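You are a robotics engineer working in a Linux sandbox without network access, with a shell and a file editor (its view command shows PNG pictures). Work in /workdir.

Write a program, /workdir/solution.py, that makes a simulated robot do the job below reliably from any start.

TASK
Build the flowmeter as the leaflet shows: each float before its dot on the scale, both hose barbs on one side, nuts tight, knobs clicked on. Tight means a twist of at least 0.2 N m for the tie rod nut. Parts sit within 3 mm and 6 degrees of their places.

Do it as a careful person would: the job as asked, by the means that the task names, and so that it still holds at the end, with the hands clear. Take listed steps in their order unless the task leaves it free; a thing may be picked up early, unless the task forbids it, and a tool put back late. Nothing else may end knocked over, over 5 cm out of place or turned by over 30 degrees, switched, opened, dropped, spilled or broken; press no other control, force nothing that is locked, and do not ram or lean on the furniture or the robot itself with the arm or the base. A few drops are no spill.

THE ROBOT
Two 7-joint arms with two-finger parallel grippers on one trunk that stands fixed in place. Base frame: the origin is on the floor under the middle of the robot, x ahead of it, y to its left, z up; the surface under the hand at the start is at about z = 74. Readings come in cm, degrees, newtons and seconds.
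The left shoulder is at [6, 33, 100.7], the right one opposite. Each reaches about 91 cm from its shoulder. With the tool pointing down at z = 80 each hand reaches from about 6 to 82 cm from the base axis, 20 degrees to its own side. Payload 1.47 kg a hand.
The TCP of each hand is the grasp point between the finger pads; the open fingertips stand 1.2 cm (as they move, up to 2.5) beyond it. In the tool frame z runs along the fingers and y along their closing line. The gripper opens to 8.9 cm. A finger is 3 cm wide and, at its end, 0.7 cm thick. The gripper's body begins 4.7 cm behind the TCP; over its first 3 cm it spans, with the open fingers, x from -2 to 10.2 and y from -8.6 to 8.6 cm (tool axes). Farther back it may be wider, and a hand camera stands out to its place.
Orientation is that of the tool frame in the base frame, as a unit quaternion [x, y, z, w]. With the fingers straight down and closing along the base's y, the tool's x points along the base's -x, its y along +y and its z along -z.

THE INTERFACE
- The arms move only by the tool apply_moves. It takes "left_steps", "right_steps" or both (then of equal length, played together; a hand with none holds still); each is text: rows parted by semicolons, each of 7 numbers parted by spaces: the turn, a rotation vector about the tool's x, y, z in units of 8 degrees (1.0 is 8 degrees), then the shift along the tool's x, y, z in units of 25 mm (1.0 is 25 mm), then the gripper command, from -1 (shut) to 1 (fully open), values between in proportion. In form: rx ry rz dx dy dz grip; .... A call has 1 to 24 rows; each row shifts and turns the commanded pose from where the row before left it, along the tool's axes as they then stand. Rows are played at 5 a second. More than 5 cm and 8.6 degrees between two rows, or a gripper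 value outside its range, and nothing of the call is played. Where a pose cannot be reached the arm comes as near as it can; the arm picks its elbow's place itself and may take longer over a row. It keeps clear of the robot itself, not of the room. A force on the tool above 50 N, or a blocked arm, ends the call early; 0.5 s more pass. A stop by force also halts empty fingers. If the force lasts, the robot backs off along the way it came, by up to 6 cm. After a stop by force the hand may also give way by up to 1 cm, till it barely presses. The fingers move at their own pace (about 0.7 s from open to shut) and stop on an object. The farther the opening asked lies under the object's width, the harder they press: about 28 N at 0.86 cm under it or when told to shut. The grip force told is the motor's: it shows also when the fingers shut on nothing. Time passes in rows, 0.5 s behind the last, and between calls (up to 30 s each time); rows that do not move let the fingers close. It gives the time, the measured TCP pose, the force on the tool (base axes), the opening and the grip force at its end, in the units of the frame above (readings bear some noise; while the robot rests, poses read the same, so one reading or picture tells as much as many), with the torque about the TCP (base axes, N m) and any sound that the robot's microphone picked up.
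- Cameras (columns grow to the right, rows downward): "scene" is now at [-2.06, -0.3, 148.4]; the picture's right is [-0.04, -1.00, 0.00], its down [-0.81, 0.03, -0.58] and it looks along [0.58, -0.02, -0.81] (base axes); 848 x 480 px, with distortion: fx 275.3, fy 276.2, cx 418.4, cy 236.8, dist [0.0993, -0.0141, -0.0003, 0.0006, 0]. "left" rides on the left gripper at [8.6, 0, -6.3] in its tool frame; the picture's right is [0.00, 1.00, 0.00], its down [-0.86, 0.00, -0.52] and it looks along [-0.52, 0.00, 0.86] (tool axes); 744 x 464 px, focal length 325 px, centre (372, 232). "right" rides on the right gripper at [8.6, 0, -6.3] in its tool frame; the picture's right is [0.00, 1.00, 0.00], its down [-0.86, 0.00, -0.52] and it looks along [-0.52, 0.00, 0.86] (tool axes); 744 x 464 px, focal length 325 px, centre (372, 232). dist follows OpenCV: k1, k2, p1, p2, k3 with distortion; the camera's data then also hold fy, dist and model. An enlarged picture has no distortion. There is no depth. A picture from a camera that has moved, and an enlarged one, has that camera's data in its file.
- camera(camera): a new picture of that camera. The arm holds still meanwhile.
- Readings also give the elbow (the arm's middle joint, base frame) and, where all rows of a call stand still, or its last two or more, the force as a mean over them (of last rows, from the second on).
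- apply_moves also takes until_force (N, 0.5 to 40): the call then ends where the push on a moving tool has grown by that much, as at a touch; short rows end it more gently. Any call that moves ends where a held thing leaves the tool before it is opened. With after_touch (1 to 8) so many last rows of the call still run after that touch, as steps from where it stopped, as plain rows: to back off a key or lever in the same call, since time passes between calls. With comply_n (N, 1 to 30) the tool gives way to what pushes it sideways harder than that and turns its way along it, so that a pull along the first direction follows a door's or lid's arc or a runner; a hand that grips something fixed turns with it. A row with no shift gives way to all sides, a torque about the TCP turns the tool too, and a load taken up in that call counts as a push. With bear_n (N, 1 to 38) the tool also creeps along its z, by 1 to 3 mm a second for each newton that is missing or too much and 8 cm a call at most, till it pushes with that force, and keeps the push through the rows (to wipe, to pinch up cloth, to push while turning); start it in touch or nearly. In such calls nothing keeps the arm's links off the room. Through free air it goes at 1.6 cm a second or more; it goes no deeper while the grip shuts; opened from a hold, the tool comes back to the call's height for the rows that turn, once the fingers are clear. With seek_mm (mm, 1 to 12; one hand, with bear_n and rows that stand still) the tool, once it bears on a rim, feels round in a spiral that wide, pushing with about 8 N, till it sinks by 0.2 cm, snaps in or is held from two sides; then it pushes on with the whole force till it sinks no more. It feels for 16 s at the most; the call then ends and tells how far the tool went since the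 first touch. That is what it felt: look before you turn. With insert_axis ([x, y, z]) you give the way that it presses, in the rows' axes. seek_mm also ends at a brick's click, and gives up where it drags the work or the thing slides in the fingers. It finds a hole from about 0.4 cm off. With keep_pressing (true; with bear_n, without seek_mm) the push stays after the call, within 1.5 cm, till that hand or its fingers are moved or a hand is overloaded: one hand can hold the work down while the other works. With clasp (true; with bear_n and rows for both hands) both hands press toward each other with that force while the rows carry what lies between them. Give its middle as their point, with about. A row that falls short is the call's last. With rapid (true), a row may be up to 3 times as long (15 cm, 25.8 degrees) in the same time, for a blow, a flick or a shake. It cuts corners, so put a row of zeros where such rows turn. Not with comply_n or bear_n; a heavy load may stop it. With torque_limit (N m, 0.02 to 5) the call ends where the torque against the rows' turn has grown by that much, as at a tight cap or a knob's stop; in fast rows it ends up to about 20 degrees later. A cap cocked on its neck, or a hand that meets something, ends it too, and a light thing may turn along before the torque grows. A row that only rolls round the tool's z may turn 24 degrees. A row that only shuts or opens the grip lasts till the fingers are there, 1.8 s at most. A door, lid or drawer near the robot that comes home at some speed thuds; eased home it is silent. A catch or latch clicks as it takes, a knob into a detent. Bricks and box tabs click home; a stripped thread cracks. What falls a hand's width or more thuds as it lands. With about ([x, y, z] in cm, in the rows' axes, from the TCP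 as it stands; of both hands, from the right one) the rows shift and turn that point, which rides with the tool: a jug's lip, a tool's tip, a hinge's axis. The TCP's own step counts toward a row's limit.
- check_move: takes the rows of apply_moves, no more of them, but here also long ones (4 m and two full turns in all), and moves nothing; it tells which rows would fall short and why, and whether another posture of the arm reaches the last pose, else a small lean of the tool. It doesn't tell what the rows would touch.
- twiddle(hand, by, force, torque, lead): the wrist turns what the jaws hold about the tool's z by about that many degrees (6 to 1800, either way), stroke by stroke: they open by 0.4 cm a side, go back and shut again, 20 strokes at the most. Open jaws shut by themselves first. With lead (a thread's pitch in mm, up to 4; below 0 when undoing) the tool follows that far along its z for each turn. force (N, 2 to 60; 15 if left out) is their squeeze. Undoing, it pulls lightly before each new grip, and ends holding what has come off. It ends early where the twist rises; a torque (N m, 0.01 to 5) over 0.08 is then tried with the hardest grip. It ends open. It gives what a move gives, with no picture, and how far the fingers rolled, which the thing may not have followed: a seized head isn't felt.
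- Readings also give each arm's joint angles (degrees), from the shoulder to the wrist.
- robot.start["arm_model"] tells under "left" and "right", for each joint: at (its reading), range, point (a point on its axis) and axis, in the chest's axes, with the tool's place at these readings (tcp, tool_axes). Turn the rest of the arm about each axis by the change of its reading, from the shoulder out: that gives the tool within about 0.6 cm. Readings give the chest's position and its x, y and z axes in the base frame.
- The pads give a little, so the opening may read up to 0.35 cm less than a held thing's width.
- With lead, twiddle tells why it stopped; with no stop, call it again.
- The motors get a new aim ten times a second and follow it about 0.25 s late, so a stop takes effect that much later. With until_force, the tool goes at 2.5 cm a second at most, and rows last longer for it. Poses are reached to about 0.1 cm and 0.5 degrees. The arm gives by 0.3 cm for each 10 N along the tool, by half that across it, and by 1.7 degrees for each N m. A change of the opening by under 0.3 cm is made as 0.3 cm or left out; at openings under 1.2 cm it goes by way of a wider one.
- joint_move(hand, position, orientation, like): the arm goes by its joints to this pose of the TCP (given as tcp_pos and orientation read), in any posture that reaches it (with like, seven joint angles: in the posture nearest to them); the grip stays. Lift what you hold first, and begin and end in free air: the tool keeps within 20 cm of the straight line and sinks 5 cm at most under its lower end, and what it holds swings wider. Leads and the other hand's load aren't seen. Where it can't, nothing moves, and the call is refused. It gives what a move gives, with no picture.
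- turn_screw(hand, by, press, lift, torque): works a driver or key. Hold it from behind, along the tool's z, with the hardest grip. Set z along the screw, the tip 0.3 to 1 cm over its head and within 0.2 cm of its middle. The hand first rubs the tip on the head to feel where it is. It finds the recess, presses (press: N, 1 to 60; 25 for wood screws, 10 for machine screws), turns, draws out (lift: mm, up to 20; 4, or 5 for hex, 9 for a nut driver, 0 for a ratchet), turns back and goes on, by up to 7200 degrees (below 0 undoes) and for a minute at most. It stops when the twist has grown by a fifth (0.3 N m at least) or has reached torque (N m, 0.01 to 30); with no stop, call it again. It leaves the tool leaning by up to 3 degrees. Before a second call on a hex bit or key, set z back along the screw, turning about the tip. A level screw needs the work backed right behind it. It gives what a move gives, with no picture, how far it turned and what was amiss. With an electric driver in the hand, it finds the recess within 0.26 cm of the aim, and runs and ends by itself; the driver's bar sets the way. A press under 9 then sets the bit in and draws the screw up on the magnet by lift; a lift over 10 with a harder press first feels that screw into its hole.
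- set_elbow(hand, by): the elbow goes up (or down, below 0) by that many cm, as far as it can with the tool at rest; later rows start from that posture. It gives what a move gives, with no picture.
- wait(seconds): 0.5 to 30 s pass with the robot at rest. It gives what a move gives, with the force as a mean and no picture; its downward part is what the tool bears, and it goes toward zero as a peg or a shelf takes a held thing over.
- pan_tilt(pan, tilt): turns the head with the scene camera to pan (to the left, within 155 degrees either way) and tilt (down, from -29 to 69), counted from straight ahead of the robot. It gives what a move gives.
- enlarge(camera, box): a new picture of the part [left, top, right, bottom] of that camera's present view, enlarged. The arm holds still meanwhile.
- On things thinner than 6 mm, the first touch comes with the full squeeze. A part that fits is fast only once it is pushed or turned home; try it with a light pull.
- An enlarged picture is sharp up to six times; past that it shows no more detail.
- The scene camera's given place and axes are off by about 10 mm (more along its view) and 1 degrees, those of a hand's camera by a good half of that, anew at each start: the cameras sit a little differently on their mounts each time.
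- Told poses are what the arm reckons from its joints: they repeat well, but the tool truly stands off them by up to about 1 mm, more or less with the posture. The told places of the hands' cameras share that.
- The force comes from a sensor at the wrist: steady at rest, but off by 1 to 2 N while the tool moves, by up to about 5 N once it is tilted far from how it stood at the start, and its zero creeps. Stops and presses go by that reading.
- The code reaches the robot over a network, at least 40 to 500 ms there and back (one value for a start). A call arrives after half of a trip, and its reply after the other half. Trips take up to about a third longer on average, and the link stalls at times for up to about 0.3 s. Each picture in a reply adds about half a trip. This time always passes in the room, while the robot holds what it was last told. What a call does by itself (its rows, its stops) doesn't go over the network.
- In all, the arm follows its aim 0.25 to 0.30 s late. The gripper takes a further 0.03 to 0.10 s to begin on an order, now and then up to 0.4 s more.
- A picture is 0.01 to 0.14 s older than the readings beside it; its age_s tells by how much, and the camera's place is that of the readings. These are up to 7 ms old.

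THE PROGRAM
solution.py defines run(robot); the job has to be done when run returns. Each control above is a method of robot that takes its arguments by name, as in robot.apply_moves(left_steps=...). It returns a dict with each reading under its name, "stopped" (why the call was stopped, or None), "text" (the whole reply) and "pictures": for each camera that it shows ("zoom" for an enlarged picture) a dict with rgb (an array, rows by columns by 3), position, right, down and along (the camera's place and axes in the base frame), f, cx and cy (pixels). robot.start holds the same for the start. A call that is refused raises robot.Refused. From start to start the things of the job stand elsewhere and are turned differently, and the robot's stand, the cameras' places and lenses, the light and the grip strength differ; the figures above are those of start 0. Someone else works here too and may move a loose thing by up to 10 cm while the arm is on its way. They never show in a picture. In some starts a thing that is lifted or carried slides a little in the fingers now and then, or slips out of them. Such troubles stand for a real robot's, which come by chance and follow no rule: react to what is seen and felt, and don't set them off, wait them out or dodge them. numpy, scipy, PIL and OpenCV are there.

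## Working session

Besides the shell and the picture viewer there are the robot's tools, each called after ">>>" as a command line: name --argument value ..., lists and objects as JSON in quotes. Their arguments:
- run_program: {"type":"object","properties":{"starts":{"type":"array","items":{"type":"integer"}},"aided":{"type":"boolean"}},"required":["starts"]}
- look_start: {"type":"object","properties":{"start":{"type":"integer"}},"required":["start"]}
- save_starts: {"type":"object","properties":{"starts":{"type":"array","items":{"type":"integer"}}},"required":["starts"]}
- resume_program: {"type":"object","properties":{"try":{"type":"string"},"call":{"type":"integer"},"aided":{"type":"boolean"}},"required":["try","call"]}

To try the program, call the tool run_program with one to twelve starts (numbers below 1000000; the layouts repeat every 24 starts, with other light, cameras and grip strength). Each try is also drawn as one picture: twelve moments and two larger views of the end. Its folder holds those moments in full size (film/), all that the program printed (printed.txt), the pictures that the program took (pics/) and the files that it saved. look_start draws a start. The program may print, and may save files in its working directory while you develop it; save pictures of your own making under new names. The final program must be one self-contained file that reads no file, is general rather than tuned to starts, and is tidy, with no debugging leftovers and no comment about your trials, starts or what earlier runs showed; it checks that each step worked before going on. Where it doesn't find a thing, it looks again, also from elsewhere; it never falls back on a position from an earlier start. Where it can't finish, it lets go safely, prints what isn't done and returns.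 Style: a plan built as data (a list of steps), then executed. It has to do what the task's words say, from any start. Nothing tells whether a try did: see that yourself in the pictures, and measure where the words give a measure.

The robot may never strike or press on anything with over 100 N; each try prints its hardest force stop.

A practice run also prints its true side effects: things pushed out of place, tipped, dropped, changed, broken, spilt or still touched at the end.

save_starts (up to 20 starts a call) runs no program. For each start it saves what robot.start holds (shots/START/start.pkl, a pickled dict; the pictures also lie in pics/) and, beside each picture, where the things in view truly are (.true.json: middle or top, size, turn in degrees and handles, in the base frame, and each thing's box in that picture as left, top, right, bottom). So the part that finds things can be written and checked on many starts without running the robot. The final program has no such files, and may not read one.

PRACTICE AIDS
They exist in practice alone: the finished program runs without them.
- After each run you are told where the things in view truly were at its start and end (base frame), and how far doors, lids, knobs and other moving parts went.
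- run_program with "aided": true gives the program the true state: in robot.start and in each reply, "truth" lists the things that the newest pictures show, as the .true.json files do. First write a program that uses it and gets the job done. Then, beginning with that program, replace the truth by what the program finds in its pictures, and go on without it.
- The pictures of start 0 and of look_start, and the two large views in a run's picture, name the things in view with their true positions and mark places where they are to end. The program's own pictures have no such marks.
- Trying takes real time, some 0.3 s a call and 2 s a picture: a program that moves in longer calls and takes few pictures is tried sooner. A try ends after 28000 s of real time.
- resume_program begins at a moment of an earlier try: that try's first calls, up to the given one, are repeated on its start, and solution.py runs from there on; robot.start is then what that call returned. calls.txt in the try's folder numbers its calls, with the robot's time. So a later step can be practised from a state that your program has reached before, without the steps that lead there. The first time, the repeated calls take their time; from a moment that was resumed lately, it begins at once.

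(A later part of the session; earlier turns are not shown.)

```bash
cd /workdir; cat src/04* src/05*
```

```text
# ---------------------------------------------------------------- finding things

CELL = 0.75
GROUND_SHAPE = (220, 320)
GROUND = grid(CELL * np.arange(GROUND_SHAPE[0]) - 35, CELL * np.arange(GROUND_SHAPE[1]) - 120, [TABLE])
FLAT_DOUBT = np.array([1.0, 1.0, 0, 0, 0, 3.0])


def placed(things):
    return [(thing.kind.shape, thing.pose) for thing in things]


class Relief:
    """A map of the height of the highest of some points within a margin."""
    STEP = CELL / 3

    def __init__(self, cloud, margin):
        self.heights = np.full(3 * np.array(GROUND_SHAPE), TABLE, np.float32)
        np.maximum.at(self.heights, self.cells(cloud), cloud[:, 2])
        self.heights = cv2.dilate(self.heights, disc(2 * margin / self.STEP))

    def cells(self, points):
        return tuple(np.clip((points[..., k] - GROUND[0, k]) / self.STEP + 0.5, 0, size - 1).astype(int)
                     for k, size in enumerate(self.heights.shape))

    def at(self, points):
        return self.heights[self.cells(points)]

    def lift(self, poses, points):
        """How far each pose must rise to bring all of the points that ride with it above the map."""
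        points = carry(poses, points)
        return (self.at(points) - points[..., 2]).max(1)


def likely_poses(views, kind, cells, count):
    """Poses on the given cells of the ground at which the colours best suit a large thing."""
    headings = np.arange(0, 360 / len(kind.headings), 6)
    scores = np.ones((len(headings), len(cells)))
    for points, colours in kind.patches:
        heights, layer = np.unique(points[:, 2], return_inverse=True)
        seen = np.array([[view.lookup(view.colours, GROUND + height * Z) for height in heights] for view in views])
        shares = ((((seen & colours) > 0).sum(0) + 0.12) / ((seen > 0).sum(0) + 0.3)).astype(np.float32)
        for score, heading in zip(scores, headings):
            steps = np.round(carry(turn(Z, heading), points) / CELL).astype(int)
            offsets = layer * len(GROUND) + steps[:, 0] * GROUND_SHAPE[1] + steps[:, 1]
            score *= np.take(shares, cells + offsets[:, None], mode="clip").mean(0)
    poses = []
    for _ in range(count):
        way, cell = np.unravel_index(np.argmax(scores), scores.shape)
        poses.append(flat(*GROUND[cells[cell]], headings[way]))
        near = np.linalg.norm(GROUND[cells] - GROUND[cells[cell]], axis=1) < 2.5
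        scores[np.ix_(np.abs(wrap(headings - headings[way])) < 20, near)] = 0
    return poses


def showing(views, kind, pose):
    """In how many of the views, in shares, a thing shows the colour that tells which way round it stands."""
    points, colours = kind.tell
    return sum(((view.lookup(view.picture.colours, carry(pose, points)) & colours) > 0).mean() for view in views)


def without_glare(colours):
    """The colours, with the white patches that shine on brass counted as gold."""
    count, labels = cv2.connectedComponents((colours == WHITE).astype(np.uint8))
    grown = cv2.dilate(labels.astype(np.float32), np.ones((9, 9))).astype(int)
    ring = (grown > 0) & (labels == 0)
    gold = (colours == GOLD) * (1 + 5 * binary_fill_holes(labels))
    golden = np.bincount(grown[ring], gold[ring], count) / (np.bincount(grown[ring], minlength=count) + 1)
    return np.where(golden[labels] > 0.3, GOLD, colours).astype(np.uint8)


def blobs(view):
    """The small round parts that stand out from the table, each as (thing standing upright, pixels of its hull)."""
    found, colours = [], without_glare(view.colours)
    grain = int(max(1, 0.12 * view.scale(view.at_height(view.size / 2, TABLE))))
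    for colour in (GREEN, BLUE, RED, GOLD, NEUTRAL):
        mask = cv2.morphologyEx(((colours & colour) > 0).astype(np.uint8), cv2.MORPH_OPEN, disc(2), iterations=grain)
        for contour in cv2.findContours(mask, cv2.RETR_EXTERNAL, cv2.CHAIN_APPROX_SIMPLE)[0]:
            hull = cv2.convexHull(contour)
            moments = cv2.moments(hull)
            if moments["m00"] < 10:
                continue
            pixel = np.array([moments["m10"], moments["m01"]]) / moments["m00"]
            brightness = view.picture.tint[cv2.fillConvexPoly(np.zeros_like(mask), hull, 1) > 0, 2].mean()
            hue = colour if colour != NEUTRAL else WHITE if brightness > view.picture.table[2] - 0.25 else DARK
            things = [Thing(kind, frame(view.at_height(pixel, TABLE + kind.shape.middle[2]) - kind.shape.middle))
                      for kind in SMALL if kind.colour == hue]
            area = moments["m00"] + cv2.arcLength(hull, True) / 2
            misfits = [np.log(area / cv2.contourArea(cv2.convexHull(view.project(
                carry(thing.pose, thing.kind.shape.hulls[0])).astype(np.float32)))) for thing in things]
            best = int(np.argmin(np.abs(misfits)))
            thing, scale = things[best], view.scale(things[best].middle)
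            if not -0.9 < misfits[best] < 0.9 or scale < 3.5:
                continue
            rim = np.vstack([segment(a, b, 2)[0] for a, b in zip(hull[:, 0], np.roll(hull[:, 0], 1, 0))])
            ring = view.at_height(rim + unit(rim - pixel) * (2 + 0.6 * scale), TABLE)
            sharp = view.nearest_edges(rim, unit(rim - pixel), 3)[1].mean()
            if (view.lookup(view.colours, ring) == TAN).mean() > 0.55 and sharp > 0.35:
                found.append((thing, hull))
                blank = pixel + (hull[:, 0] - pixel) * 1.2 + unit(hull[:, 0] - pixel) * 2
                cv2.fillConvexPoly(colours, np.round(blank).astype(np.int32), 0)
    return found


def resting(kind, stance, x, y, heading=0.0):
    """The pose of a round part that stands (0), lies (90) or stands on its head (180) with its middle over x, y."""
    height = kind.shape.high[0] if stance == 90 else kind.shape.middle[2]
    return flat(x, y, TABLE + height, heading) @ turn(Y, stance) @ frame(-kind.shape.middle)


def stance_of(pose):
    return 90 * round(angle_between(pose[:3, 2], Z) / 90)


def examine(view, thing, hull):
    """Which part a blob in a close view is, and how it rests. Gives the kind and the fit, or two Nones."""
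    blob = cv2.fillConvexPoly(np.zeros(view.size[::-1], np.uint8), hull, 1) > 0
    pixel, results = view.project(thing.middle), []

    def overlap(kind, pose):
        covered = view.silhouette([(kind.shape, pose)])
        return (covered & blob).sum() / (covered | blob).sum()

    for kind in (kind for kind in SMALL if kind.colour == thing.kind.colour):
        for stance, odds in ((0, 0.03), (180, 0.0), (90, -0.03)):
            spot = view.at_height(pixel, carry(resting(kind, stance, 0, 0), kind.shape.middle)[2])[:2]
            guesses = [resting(kind, stance, *spot, heading) for heading in range(0, 360 if stance == 90 else 1, 20)]
            guess = max(guesses, key=lambda pose: overlap(kind, pose))
            if overlap(kind, guess) < 0.35:
                continue
            pivot = frame(carry(guess, kind.shape.middle))
            for flip in (0, 180) if stance == 90 else (0,):
                start = pivot @ turn(Z, flip) @ inverse(pivot) @ guess
                found = fit([view], kind.shape, start, (0.6, 0.6, 0, 0, 0, 16 * (stance == 90)),
                            (0, 0, 0.08, 0, 0, 0), pivot, tries=2)
                results.append((found.merit + 0.4 * overlap(kind, found.pose) + odds, kind, found))
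    return max(results, key=lambda result: result[0], default=(0, None, None))[1:]


def tinted(view, colour, scale, decoys):
    """The pixels of that colour that no decoy covers. Dark ones are those that are darker than their surroundings."""
    picture = view.picture
    mask = without_glare(picture.classify(1.4 if colour == BLUE else 1.0)) == colour
    if colour == DARK:
        hollow = cv2.morphologyEx(picture.tint[..., 2].copy(), cv2.MORPH_BLACKHAT, np.ones((int(3.2 * scale),) * 2))
        mask = (picture.colours & NEUTRAL > 0) & (hollow > 0.4)
    mask = (mask & ~view.silhouette(view.screens + decoys, round(0.25 * scale))).astype(np.uint8)
    return cv2.morphologyEx(mask, cv2.MORPH_OPEN, disc(1.3 * scale)) if colour == DARK else mask


def crossing(views, colour, decoys, points):
    """The one of the points at which all the views show that colour, or None."""
    sure = np.ones(len(points))
    for view in views:
        scale = np.median(view.scale(points))
        sure *= view.lookup(cv2.GaussianBlur(tinted(view, colour, scale, decoys).astype(np.float32), (0, 0),
                                             0.7 * scale), points)
    log("crossing", sure.max() ** (1 / len(views)), points[np.argmax(sure)])  # DEV
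    return points[np.argmax(sure)] if sure.max() > 0.04 ** len(views) else None


def tumbles(step):
    """Turns that point the z axis every way, about that many degrees apart."""
    return np.array([turn(Z, heading) @ turn(Y, tilt) for tilt in spaced(0, 180, step)
                     for heading in spaced(0, 360, step / (np.sin(np.radians(tilt)) + 1e-3))[1:]])


def fit_fallen(views, kind, point):
    """The pose of a round part that has its beacon near the point and may lie any way."""
    shape, step = kind.shape, 23 if kind.colour else 5

    def foot(poses):
        return carry(poses, shape.cloud)[..., 2].min(-1) - TABLE

    def anyhow(guess):
        found = fit(views, shape, guess, (0.25, 0.25, 0.25, 0.6 * step, 0.6 * step, 0), tries=1)
        return replace(found, support=found.support - max(0, -foot(found.pose) - 0.1))

    def on_table(guess):
        stance, middle = stance_of(guess), carry(guess, shape.middle)
        guess = resting(kind, stance, *middle[:2], heading_of(guess[:3, 2]))
        found = fit(views, shape, guess, (0.6, 0.6, 0, 0, 0, 10 * (stance == 90)), (0, 0, 0.08, 0, 0, 0),
                    frame(carry(guess, shape.middle)), tries=2)
        return replace(found, support=found.support + 0.05)

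    poses = frame(point) @ tumbles(step) @ shift(z=-kind.beacon[1])
    if kind.tell:
        poses = poses[foot(poses) > min(-1.2, foot(poses).max() - 0.1)]
        band = np.array([[showing(views, kind, pose @ shift(z=z)) for z in (-1.3, 0, 1.3)] for pose in poses])
        poses = poses[np.argsort(band @ (0.5, -1, 0.5))[:120]]
    motions = nudges(grid(*[spaced(-0.6, 0.6, 0.3)] * 3, [0], [0], [0]))
    scores = np.array([sum(edge_scores(view, shape, pose, motions, round(0.15 * view.scale(point))) for view in views)
                       for pose in poses])
    guesses = [poses[index] @ motions[np.argmax(scores[index])] for index in np.argsort(-scores.max(1))[:7]]
    fits = sorted(map(anyhow, guesses), key=lambda found: -found.support)[:2]
    fits += [anyhow(found.pose @ shift(z=shape.high[2]) @ turn(X, 180)) for found in fits]
    fits += [on_table(found.pose) for found in fits if foot(found.pose) < 0.7]
    log("fallen", kind.name, *[(round(f.support, 2), round(angle_between(f.pose[:3, 2], Z))) for f in fits])  # DEV
    best = max(fits, key=lambda found: found.merit)
    axis, tilt = best.pose[:3, 2], angle_between(best.pose[:3, 2], Z)
    tilt = 180 * round(tilt / 180) if abs(tilt - 90) > 90 - 0.3 * step else tilt
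    middle = flat(*carry(best.pose, shape.middle), heading_of(axis))
    return replace(best, pose=middle @ turn(Y, tilt) @ frame(-shape.middle))


class Bench:
    """What is known of the table and of the things on it."""

    def __init__(self):
        self.things = []
        self.bare = np.zeros(len(GROUND), bool)
        self.rim = np.array([[0, 0, 1e3]])
        self.dots = {}  # for each column, the float that the scale's dot asks for

    def one(self, kind):
        return next((thing for thing in self.things if thing.kind is kind), None)

    def loose(self, kind):
        return [thing for thing in self.things if thing.kind is kind and not thing.seat
                and not any(other.lost for other in (thing, thing.on) if other)]

    def count(self, kind):
        return len(self.loose(kind)) + sum(thing.kind is kind for thing in self.things if thing.seat)

    def occupant(self, seat):
        return next((thing for thing in self.things if thing.seat and thing.seat.place == seat.place), None)

    def forget(self, *things):
        self.things = [thing for thing in self.things if thing not in things]

    def riders(self, thing):
        return [other for other in self.things if other.on is thing]

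    def near(self, point):
        return [thing for thing in self.things if np.linalg.norm(thing.middle - point) < 30]

    def small_at(self, point):
        return [thing for thing in self.things if thing.kind.colour and not thing.on
                and np.linalg.norm(thing.middle - point) < 1.6]

    def whole(self, thing):
        """The shape of a thing together with all that stands on it."""
        return thing.kind.shape.joined([(rider.kind.shape, inverse(thing.pose) @ rider.pose)
                                        for rider in self.riders(thing)])

    def move(self, thing, pose):
        for rider in self.riders(thing):
            rider.pose = pose @ inverse(thing.pose) @ rider.pose
        thing.pose, thing.lost = pose, False

    def inland(self, points):
        """How far inside the table's rim each point lies."""
        return -(points[..., :2] @ self.rim[:, :2].T + self.rim[:, 2]).max(-1)

    def cloud(self, without=()):
        return np.vstack([np.zeros((0, 3))] + [carry(thing.pose, thing.kind.shape.cloud)
                                               for thing in self.things if thing not in without])

    def update(self, views):
        """Takes in wide views of the table as it is now."""
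        for view in views:
            self.bare |= (view.lookup(view.colours, GROUND) == TAN) & (view.scale(GROUND) > 3.5)
        solid = cv2.morphologyEx(self.bare.reshape(GROUND_SHAPE).astype(np.uint8), cv2.MORPH_OPEN, np.ones((4, 4)))
        _, labels, stats, _ = cv2.connectedComponentsWithStats(solid)
        if len(stats) < 2:
            return
        self.rim = ConvexHull(GROUND[labels.ravel() == 1 + np.argmax(stats[1:, cv2.CC_STAT_AREA]), :2]).equations
        for kind in LARGE:
            self.locate(kind, views)
        for view in views:
            self.note_small(view)
        if self.loose(SCALE) and not self.dots:
            self.read_scale(self.one(SCALE), views)

    def read_scale(self, scale, views):
        seen = np.array([view.lookup(view.picture.colours, carry(scale.pose, DOTS + offset))
                         for view in views for offset in grid((-0.3, 0, 0.3), [0], (-0.3, 0, 0.3))])
        votes = np.array([(seen == kind.colour).sum(0) for kind in FLOATS])
        if votes.max(0).min() >= 4 and len(set(votes.argmax(0))) == len(FLOATS):
            self.dots = {x: FLOATS[index] for x, index in zip(COLUMNS, votes.argmax(0))}

    def locate(self, kind, views):
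        """Confirms a large thing where it was, or else searches for it."""
        known = self.one(kind)
        if known and known.seat:
            return
        others = [thing for thing in self.things if not thing.kind.colour and not thing.lost
                  and known not in (thing, thing.on or thing)]
        views = [view.behind(placed(others)) for view in views]
        shape = self.whole(known) if known else kind.shape.joined([(held.shape, pose) for held, pose in kind.holds])
        if known and not known.lost:
            found = fit(views, shape, known.pose, FLAT_DOUBT / 2, tries=1)
            if found.support > 0.5 and found.tested > 150:
                self.move(known, found.pose)
            if found.support > 0.4 or found.tested < 150:
                return
            known.lost = True
        fits = []
        for guess in likely_poses(views, kind, np.flatnonzero(self.inland(GROUND) > -3), 3):
            rough = fit(views, shape, guess, 1.5 * FLAT_DOUBT, tries=2)
            fits += [fit(views, shape, rough.pose @ turn(Z, heading), FLAT_DOUBT / 2, tries=1)
                     for heading in kind.headings[1:] if not kind.tell] + [rough]
            if max(found.support for found in fits) > 0.7:
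                break
        found = max(fits, key=lambda found: found.support * min(1, found.tested / 150))
        lead = showing(views, kind, found.pose) - showing(views, kind, found.pose @ turn(Z, 180)) if kind.tell else 1
        log("locate", kind.name, *fits, round(lead, 2))  # DEV
        if found.support < 0.5 or found.tested < 150 or abs(lead) < 0.45:
            return
        pose = found.pose @ turn(Z, 180 * (lead < 0))
        if known:
            self.move(known, pose)
        else:
            thing = Thing(kind, pose)
            self.things += [thing] + [Thing(held, pose @ place, thing) for held, place in kind.holds]

    def decoys(self, kind):
        """What is known and might be taken for a fallen part of that kind, as (shape, pose) pairs."""
        pairs = []
        for thing in self.things:
            solids = thing.kind.shape.solids
            if thing.kind in (BASE, RACK, STAND, BLOCK):
                solids = [solid for solid in solids if not isinstance(solid, Box)]
            doubtful = thing.kind.colour and not thing.seat and self.count(thing.kind) > STOCK[thing.kind]
            if solids and (thing.kind is kind or not doubtful):
                pairs.append((Shape(solids), thing.pose))
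        return pairs

    def suspects(self, view, kind):
        """The points at which a wide view shows patches that may be fallen parts of that kind."""
        scale = view.scale(view.at_height(view.size / 2, TABLE))
        mask = cv2.morphologyEx(tinted(view, kind.beacon[0], scale, self.decoys(kind)), cv2.MORPH_CLOSE, disc(scale / 2))
        _, _, stats, pixels = cv2.connectedComponentsWithStats(mask)
        relief, found = Relief(self.cloud(), 0.5), []
        for area, pixel in zip(stats[1:, cv2.CC_STAT_AREA], pixels[1:]):
            ray = np.array([view.at_height(pixel, height) for height in spaced(TABLE + 19, TABLE, 0.25)])
            point = ray[np.argmax(ray[:, 2] < relief.at(ray) + 1)]
            area /= view.scale(point) ** 2
            if (0.6 if kind.colour else 0.12) < area < 14 and self.inland(point) > 0:
                found.append(point)
        return found

    def add_fallen(self, kind, pose):
        """Notes a fallen part in place of whatever it has been taken for."""
        part = Thing(kind, pose, fallen=True)
        self.things = [thing for thing in self.things if thing.seat or not thing.kind.colour
                       or kind.shape.distance(carry(inverse(pose), thing.middle)) > 0.4]
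        cloud = carry(pose, kind.shape.cloud)
        part.on = next((thing for thing in self.things if thing.kind in LARGE[1:] and not thing.on
                        and thing.kind.shape.distance(carry(inverse(thing.pose), cloud)).min() < 1), None)
        self.things.append(part)
        return part

    def note_small(self, view):
        """Forgets the small parts whose places the view shows bare, and notes those that it shows. Gives its blobs."""
        view = view.behind(placed(thing for thing in self.things if not thing.kind.colour and not thing.lost))
        found = [(thing, hull) for thing, hull in blobs(view) if self.inland(thing.middle) > 0.5]
        for thing in [thing for thing in self.things if thing.kind.colour and not thing.on]:
            core = thing.middle + grid((-0.3, 0, 0.3), (-0.3, 0, 0.3), [0])
            if (view.lookup(view.colours, core) == TAN).all() and view.scale(thing.middle) > 3.5:
                self.forget(thing)
        noted = []
        for thing, hull in found:
            same = self.small_at(thing.middle)
            if not (same and same[0].kind.colour == thing.kind.colour
                    and (same[0].lost or np.linalg.norm(same[0].middle - thing.middle) < 0.6)):
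                self.forget(*same)
                self.things.append(thing)
                same = [thing]
            noted.append((same[0], hull))
        return noted


# ---------------------------------------------------------------- the arm's joints

JOINT_MARGIN = 8.0
FULL_STRETCH = 63.5  # from the shoulder to the wrist
WRIST = 24.7         # from the wrist to the TCP


class Chain:
    """The joints of one arm. Postures are arrays of seven angles; all methods take many at once."""

    def __init__(self, model, chest):
        self.at, self.range = np.array(model["at"]), np.array(model["range"])
        self.points = carry(chest, model["point"])
        self.axes = unit(np.array(model["axis"]) @ chest[:3, :3].T)
        self.tool = chest @ frame(model["tcp"], Rotation.from_matrix(np.transpose(model["tool_axes"])).as_matrix())
        self.shoulder = self.points[0]
        self.cross = np.array([np.cross(np.eye(3), axis) for axis in self.axes])

    def forward(self, postures):
        """The tool's poses, and each joint's point and axis."""
        count = len(postures)
        rotation, offset = np.tile(np.eye(3), (count, 1, 1)), np.zeros((count, 3))
        points, axes = np.empty((count, 7, 3)), np.empty((count, 7, 3))
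        angles = np.radians(postures - self.at)[..., None, None]
        sin, cos = np.sin(angles), np.cos(angles)
        for k, cross in enumerate(self.cross):
            points[:, k], axes[:, k] = rotation @ self.points[k] + offset, rotation @ self.axes[k]
            rotation = rotation @ (np.eye(3) + sin[:, k] * cross + (1 - cos[:, k]) * cross @ cross)
            offset = points[:, k] - rotation @ self.points[k]
        poses = np.tile(np.eye(4), (count, 1, 1))
        poses[:, :3, :3], poses[:, :3, 3] = rotation, offset
        return poses @ self.tool, points, axes

    def solve(self, poses, seeds=None):
        """Postures with the elbow up for these poses, and the strain of each: infinite if it is out of reach."""
        poses = np.asarray(poses).reshape(-1, 4, 4)
        if seeds is None:
            away = poses[:, :3, 3] - 20 * poses[:, :3, 2] - self.shoulder
            postures = np.tile([0.0, 10.0, 0.0, 100.0, 0.0, 80.0, 0.0], (len(poses), 1))
            postures[:, 0] = np.degrees(np.arctan2(away[:, 1], away[:, 0])) * np.sign(self.axes[0, 2])
            tool, _, axes = self.forward(postures)
            wanted = poses[:, :3, 0]
            postures[:, 6] = np.degrees(np.arctan2((np.cross(tool[:, :3, 0], wanted) * axes[:, 6]).sum(1),
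                                                   (tool[:, :3, 0] * wanted).sum(1)))
        else:
            postures = np.array(np.broadcast_to(seeds, (len(poses), 7)), float)
        low, high = self.range[:, 0] + JOINT_MARGIN, self.range[:, 1] - JOINT_MARGIN
        most_roll = high[6] - 15 if seeds is None else np.maximum(high[6] - 15, np.abs(postures[:, 6]) + 3)
        for count in range(30):
            tool, points, axes = self.forward(postures)
            error = np.hstack([poses[:, :3, 3] - tool[:, :3, 3], 20 * np.radians(rotation_vector(
                poses[:, :3, :3] @ tool[:, :3, :3].transpose(0, 2, 1)))])
            size = np.linalg.norm(error, axis=1)
            if size.max() < 0.02 and count > 5:
                break
            slopes = np.concatenate([np.cross(axes, tool[:, None, :3, 3] - points), 20 * axes], axis=2)
            back = slopes @ np.linalg.inv(slopes.transpose(0, 2, 1) @ slopes + 2 * np.eye(6))
            pull = -np.radians(postures) * (0, 0, 0.6, 0, 0.15, 0, 0) * (count < 18 and seeds is None)
            wish = error * np.minimum(1, 15 / (size + 1e-9))[:, None] - np.einsum("nji,nj->ni", slopes, pull)
            postures += np.degrees(np.clip(np.einsum("nji,ni->nj", back, wish) + pull, -0.5, 0.5))
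            postures[:, 6] = wrap(postures[:, 6])
            postures[:, :6] = np.clip(postures[:, :6], low[:6], high[:6])
        stretch = np.linalg.norm(points[:, 4] - self.shoulder, axis=1)
        spare = np.minimum(postures - low, high - postures)
        strain = 2 * (np.maximum(stretch - 55, 0) / 8) ** 2 + (np.maximum(1 - spare[:, 3:] / 45, 0) ** 2).sum(1)
        reached = (size < 0.1) & (stretch < FULL_STRETCH) & (np.abs(postures[:, 6]) < most_roll)
        return postures, np.where(reached, strain + (postures[:, 4] / 90) ** 2, np.inf)
```

```bash
cd /workdir; sed -n 1,270p src/06*
```

```text
# ---------------------------------------------------------------- planning

SPINS = np.array([turn(Z, angle) for angle in range(0, 360, 15)])
LOOK_HEIGHT, ROD_LOOK_HEIGHT = 4.5, 7.0
SIDESTEPS = np.vstack([[0, 0]] + [circle(radius, 0, 100)[0][:, :2] for radius in (3, 6, 10, 15)])
LEDGES = np.array([0, 0.6, 1.2, 1.55])  # heights of the low edges that a fallen part may lie against
DRAGS = circle(2.8, 0, 100)[0]
PAD_EDGE = np.vstack([grid(spaced(-1.57, 1.57, 0.3), [0], [0]), grid((-1.57, 1.57), [0], spaced(-3, 0, 0.3))])


@dataclass
class Goal:
    """A part is to be let go in one of these poses. It comes from above. The other fields are as for a Seat."""
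    poses: np.ndarray
    level: float = TABLE
    rim: float = np.inf
    lean: float = 65.0
    firm: bool = True
    push: float = 3.0
    entry: float = 0.4  # how far it goes down after it meets what takes it
    slack: float = 1.0  # how much higher it may come to rest
    seat: Seat = None

    @property
    def hover(self):
        return self.entry + 2.2


@dataclass
class Transfer:
    """One hand takes a thing at the pose pick, carries it in the pose hold, and lets it go at the pose place."""
    cost: float
    arm: "Arm"
    thing: Thing
    hold: np.ndarray
    pick: np.ndarray
    place: np.ndarray
    goal: Goal


@dataclass
class Course:
    """A tow of the base: the rod's x, the bearing and the length. Things in the way must first leave the ground."""
    rod: float
    bearing: float
    length: float
    arm: "Arm"
    grip: np.ndarray
    in_the_way: list
    ground: np.ndarray


def spun(kind, pose):
    """The poses that are the same to a part and leave the fingers' closing line level."""
    poses = pose @ SPINS if kind.round else pose[None]
    return poses[np.abs(poses[:, 2, 1]) < max(0.2, np.abs(poses[:, 2, 1]).min() + 0.01)]


def seat_goal(seat, base):
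    entry = seat.mouth - seat.place[2] - seat.drop
    return Goal(spun(seat.kind, base @ shift(*seat.place) @ shift(z=seat.drop)), base[2, 3] + seat.level, seat.rim,
                seat.lean, seat.firm, seat.push, entry, np.clip(0.45 * entry, 0.3, 0.45), seat)


def lean_of(poses):
    return np.degrees(np.arccos(np.clip(-poses[..., 2, 2], -1, 1)))


def alike(poses, pose, angle):
    """Which of the poses are near that pose and turned from it by less than the angle."""
    return ((np.linalg.norm(poses[:, :3, 3] - pose[:3, 3], axis=1) < 9)
            & (np.linalg.norm(rotation_vector(inverse(pose) @ poses), axis=1) < angle))


class Space:
    """The room that things, the table and the robot's shoulders leave to an arm."""

    def __init__(self, bench, arms, without=()):
        self.bench, self.things = bench, bench.cloud(without)
        column = cylinder(10, 62, 108).surface(2.5)
        self.cloud = np.vstack([self.things] + [column + arm.chain.shoulder * (1, 1, 0) for arm in arms])

    def gap(self, shape, pose, above=-np.inf, within=3.0):
        """How near a shape comes to anything that is higher than above."""
        points = self.cloud[(np.linalg.norm(self.cloud - carry(pose, shape.middle), axis=1) < shape.radius + within)
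                            & (self.cloud[:, 2] > above)]
        points = (points - pose[:3, 3]) @ pose[:3, :3]
        points = points[np.all((points > shape.low - within) & (points < shape.high + within), axis=1)]
        to_table = carry(pose, shape.corners)[:, 2].min() - TABLE if above < TABLE - 1 else within
        return min(shape.distance(points).min(initial=within), to_table)

    def arm_gap(self, chain, posture):
        """How near the forearm and the wrist come to things or to the table."""
        joints = chain.forward(posture[None])[1][0]
        centres = joints[4] + spaced(0, 1, 0.34)[:, None] * (joints[3] - joints[4])
        to_things = np.linalg.norm(self.things[::5, None] - centres, axis=2).min(initial=20)
        return min(to_things, centres[:, 2].min() - TABLE) - 6.5

    def at_work(self, pose, opening):
        """The hand's least gap where it comes straight down to work. The fingers may come close to what is below."""
        tips = carry(pose, fingers(opening).corners)[:, 2].min()
        return min(self.gap(fingers(opening), pose, above=tips - 0.05), self.gap(BODY, pose) - 0.6)

    def under_way(self, pose, opening, load):
        """The least gap of the hand and of what it holds."""
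        shapes = [(fingers(opening), pose), (BODY, pose)] + ([(load.kind.shape, pose @ load.pose)] if load else [])
        return min(self.gap(shape, at) for shape, at in shapes)

    def sight(self, eye, focus):
        """A cost for things near a line of sight, and for a line that is nearly level."""
        ray, offsets = unit(eye - focus), self.things - focus
        along = offsets @ ray
        amid = (along > 2.2) & (along < np.linalg.norm(eye - focus))
        miss = np.linalg.norm(offsets[amid] - along[amid, None] * ray, axis=1).min(initial=2.0)
        return (2 - miss) ** 2 + (max(0, angle_between(ray, Z) - 65) / 12) ** 2


@dataclass
class Site:
    """Where a hand is to work: its opening, from how much higher it looks first, at what, and an easy lean."""
    opening: float
    raised: float
    focus: np.ndarray
    easy_lean: float
    least_gap: float = 0.05

    @classmethod
    def of_thing(cls, thing):
        return cls(thing.kind.release, LOOK_HEIGHT, carry(thing.pose, np.mean(thing.kind.zone) * Z), 35)

    @classmethod
    def of_goal(cls, goal, kind):
        return cls(kind.release, goal.hover, goal.poses[0, :3, 3] + goal.entry * Z, 22)

    def rate(self, arm, poses, shunned):
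        """Postures for these poses of the hand, and their costs. Poses near shunned ones cost more."""
        postures, costs = np.zeros((len(poses), 7)), np.full(len(poses), np.inf)
        near = np.linalg.norm(carry(poses, [-WRIST * Z])[:, 0] - arm.chain.shoulder, axis=1) < FULL_STRETCH + 8
        if near.any():
            above, high = arm.chain.solve(shift(z=self.raised) @ poses[near])
            postures[near], low = arm.chain.solve(poses[near], above)
            costs[near] = (low + high) / 2
        costs += (lean_of(poses) / self.easy_lean) ** 2 + 0.15 * (lean_of(poses) > 3) + 25 * np.abs(poses[:, 2, 1])
        costs += 0.002 * np.abs(postures[:, 6] - arm.posture[6]) + 0.6 * ~alike(poses, arm.aim, 5)
        return postures, costs + 2.0 * sum(alike(poses, pose, 35) for pose in shunned)

    def cheapest(self, space, arm, poses, postures, costs, bound):
        """The best of these poses once the hand's room and view are counted, as (cost, pose)."""
        best = (bound, None)
        for index in np.argsort(costs):
            if costs[index] >= best[0]:
                break
            gap, eye = space.at_work(poses[index], self.opening), (poses[index] @ MOUNT)[:3, 3] + self.raised * Z
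            if gap < self.least_gap:
                continue
            cost = costs[index] + 2.5 * max(0, 1.2 - gap) ** 2 + space.sight(eye, self.focus)
            if cost < best[0] and space.arm_gap(arm.chain, postures[index]) > 1.5:
                best = (cost, poses[index])
        return best


def best_hold(kind, pitch, aside, limits):
    """The hold with that pitch that gets the most of a part between the pads, aside of their middle, and that length.

    Each limit (the part's pose, level, rim) keeps the pads above that level within rim of the part's axis.
    """
    pitched = turn(Y, 180 + pitch)
    tips = grid(spaced(-1.6, 1.6, 0.08), [0], spaced(kind.zone[0] - 0.8, kind.zone[1] + 0.6, 0.05))
    edges = tips[:, None] + carry(pitched, PAD_EDGE)
    free = np.ones(len(tips), bool)
    for pose, level, rim in limits:
        free &= ((edges @ pose[2, :3] + pose[2, 3] > level + 0.17) | (np.abs(edges[..., 0]) > rim)).all(1)
    axis = (grid([0], [0], spaced(*kind.zone, 0.05)) - tips[:, None]) @ pitched[:3, :3]
    covered = (np.abs(axis[..., 0]) < 1.35) & (axis[..., 2] < -0.1) & (axis[..., 2] > -3.6)
    lengths = 0.05 * covered.sum(1) * free
    middles = (axis * covered[..., None]).sum(1) / np.maximum(covered.sum(1), 1)[:, None]
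    astray = (0.2 + abs(aside)) * np.abs(middles[:, 0] - aside)
    best = np.argmax(np.minimum(lengths, 1) + 0.3 * lengths - astray + 0.05 * middles[:, 2] - 2 * (lengths < 0.3))
    return inverse(frame(tips[best]) @ pitched @ shift(z=-fingertip(kind.width))), lengths[best]


def grips(thing, goal, floor=TABLE, aside=0):
    """The ways to hold a thing for a goal, each as (cost, hold, the hand's poses at the start, those at the goal)."""
    kind, starts = thing.kind, spun(thing.kind, thing.pose)
    if kind in PLATES:
        starts = np.array([thing.pose @ turn(X, roll) for roll in (0, -4.5, 4.5)])
    for flip, pitch in grid((0,) if kind.round else (0, 180), np.arange(-180, 180, 7.5)):
        facing = turn(Z, flip) @ turn(Y, 180 + pitch)
        begin, end = starts[lean_of(starts @ facing) < 65], goal.poses[lean_of(goal.poses @ facing) < goal.lean]
        if not len(begin) or not len(end):
            continue
        hold, length = best_hold(kind, pitch, aside, [(begin[0] @ turn(Z, flip), floor, np.inf),
                                                      (end[0] @ turn(Z, flip), goal.level, goal.rim)])
        for offset in kind.offsets if length > 0.28 else ():
            held = hold @ turn(Z, flip) @ shift(-offset)
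            if BODY.distance(carry(held, kind.shape.cloud)).min() > 0.5:
                cost = 2 * max(0, 1 - length) + 0.1 * abs(offset)
                yield cost, held, begin @ inverse(held), end @ inverse(held)


def plan_route(space, arm, goal, opening):
    """Legs, each a list of poses, that take the hand from where it is to the goal: up, across and down."""
    def gap(pose):
        return space.under_way(pose, opening, arm.load)

    def climb(pose, posture, height):
        """A pose at that height that is reached in a straight line, and its posture."""
        rise, need = max(0.0, height - pose[2, 3]), np.clip(gap(pose) - 0.35, 0.05, 1.2) if gap(pose) > 0.1 else -np.inf
        vias = np.array([shift(*offset, rise) @ pose for offset in SIDESTEPS])
        postures, strain = arm.chain.solve(vias, posture)
        for index in np.argsort(strain + np.linalg.norm(SIDESTEPS, axis=1) / 2)[:min(12, np.isfinite(strain).sum())]:
            shares = spaced(0, 1, 1.5 / (apart(pose, vias[index])[0] + 1e-3))[1:]
            if gap(vias[index]) > 2 and all(gap(between(pose, vias[index], share)) > need for share in shares):
                return vias[index], postures[index]
        return None

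    end, strain = arm.chain.solve(goal)
    if np.isinf(strain[0]):
        raise Setback("a pose is out of reach")
    lowest = max(goal[2, 3], arm.aim[2, 3]) if arm.load else TABLE + ROD_TOP + 5
    for height in lowest + np.array([0, 2, 4, 6, 8, 11, 14, 17, 21, 26]):
        up, down = climb(arm.aim, arm.posture, height), climb(goal, end[0], height)
        if not up or not down:
            continue
        postures = up[1] + spaced(0, 1, 3 / (np.abs(down[1] - up[1]).max() + 1))[1:, None] * (down[1] - up[1])
        across = list(arm.chain.forward(postures)[0])[:-1]
        if all(gap(pose) > 2 for pose in across) and all(space.arm_gap(arm.chain, q) > 2 for q in postures[::3]):
            return [[up[0]], across + [down[0]], [goal]]
    raise Setback("there is no free way for the hand")


def cheapest_way(spots, tolls, start, end):
    """A smooth line over some of the spots from start to end, along which the tolls add up to the least."""
    tree = cKDTree(spots)
    links = tree.sparse_distance_matrix(tree, 4.6 * CELL, output_type="coo_matrix")
    links.data *= tolls[links.row] + tolls[links.col]
    first, last = tree.query([start, end])[1]
    way, onward = [first], dijkstra(links, indices=last, return_predecessors=True)[1]
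    while onward[way[-1]] >= 0:
        way.append(onward[way[-1]])
    corners = np.vstack([start, spots[way[1:-1]], end])
    marks = np.append(0, np.cumsum(np.linalg.norm(np.diff(corners, axis=0), axis=1)))
    line = np.column_stack([np.interp(np.linspace(0, marks[-1], 100), marks, values) for values in corners.T])
    padded = np.pad(line, ((99, 99), (0, 0)), "reflect", reflect_type="odd")
    return gaussian_filter1d(padded, 150 / marks[-1], axis=0)[99:-99]


def low_route(space, arm, goal):
    """Legs that carry a load low and over bare table, where it takes least harm if it slips. None if there are none."""
    chain, start, end = arm.chain, arm.aim[:3, 3] * (1, 1, 0), goal[:3, 3] * (1, 1, 0)
    final, strain = chain.solve(goal)
    if np.isinf(strain[0]) or np.linalg.norm(end - start) < 4:
        return None
    postures = np.linspace(arm.posture, final[0], 200)
    swing = chain.forward(postures)[0]
    load = carry(arm.load.pose, arm.load.kind.shape.cloud)
    points = np.vstack([load, fingers(arm.load.kind.width).cloud, BODY.cloud])

    def distances(spots):
        return np.linalg.norm(spots - start, axis=1), np.linalg.norm(spots - end, axis=1)

    def hand_over(spots):
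        """For each spot: the hand's pose over it, at height zero, and a posture that is near that."""
        gone, left = distances(spots)
        stage = np.round(199 * np.clip((gone / (gone + left) - 0.12) / 0.68, 0, 1)).astype(int)
        poses = swing[stage]
        veer = heading_of(spots - chain.shoulder) - heading_of(poses[:, :3, 3] - chain.shoulder)
        veer = wrap(veer) * np.minimum(np.minimum(stage, 199 - stage) / 50, 1)
```

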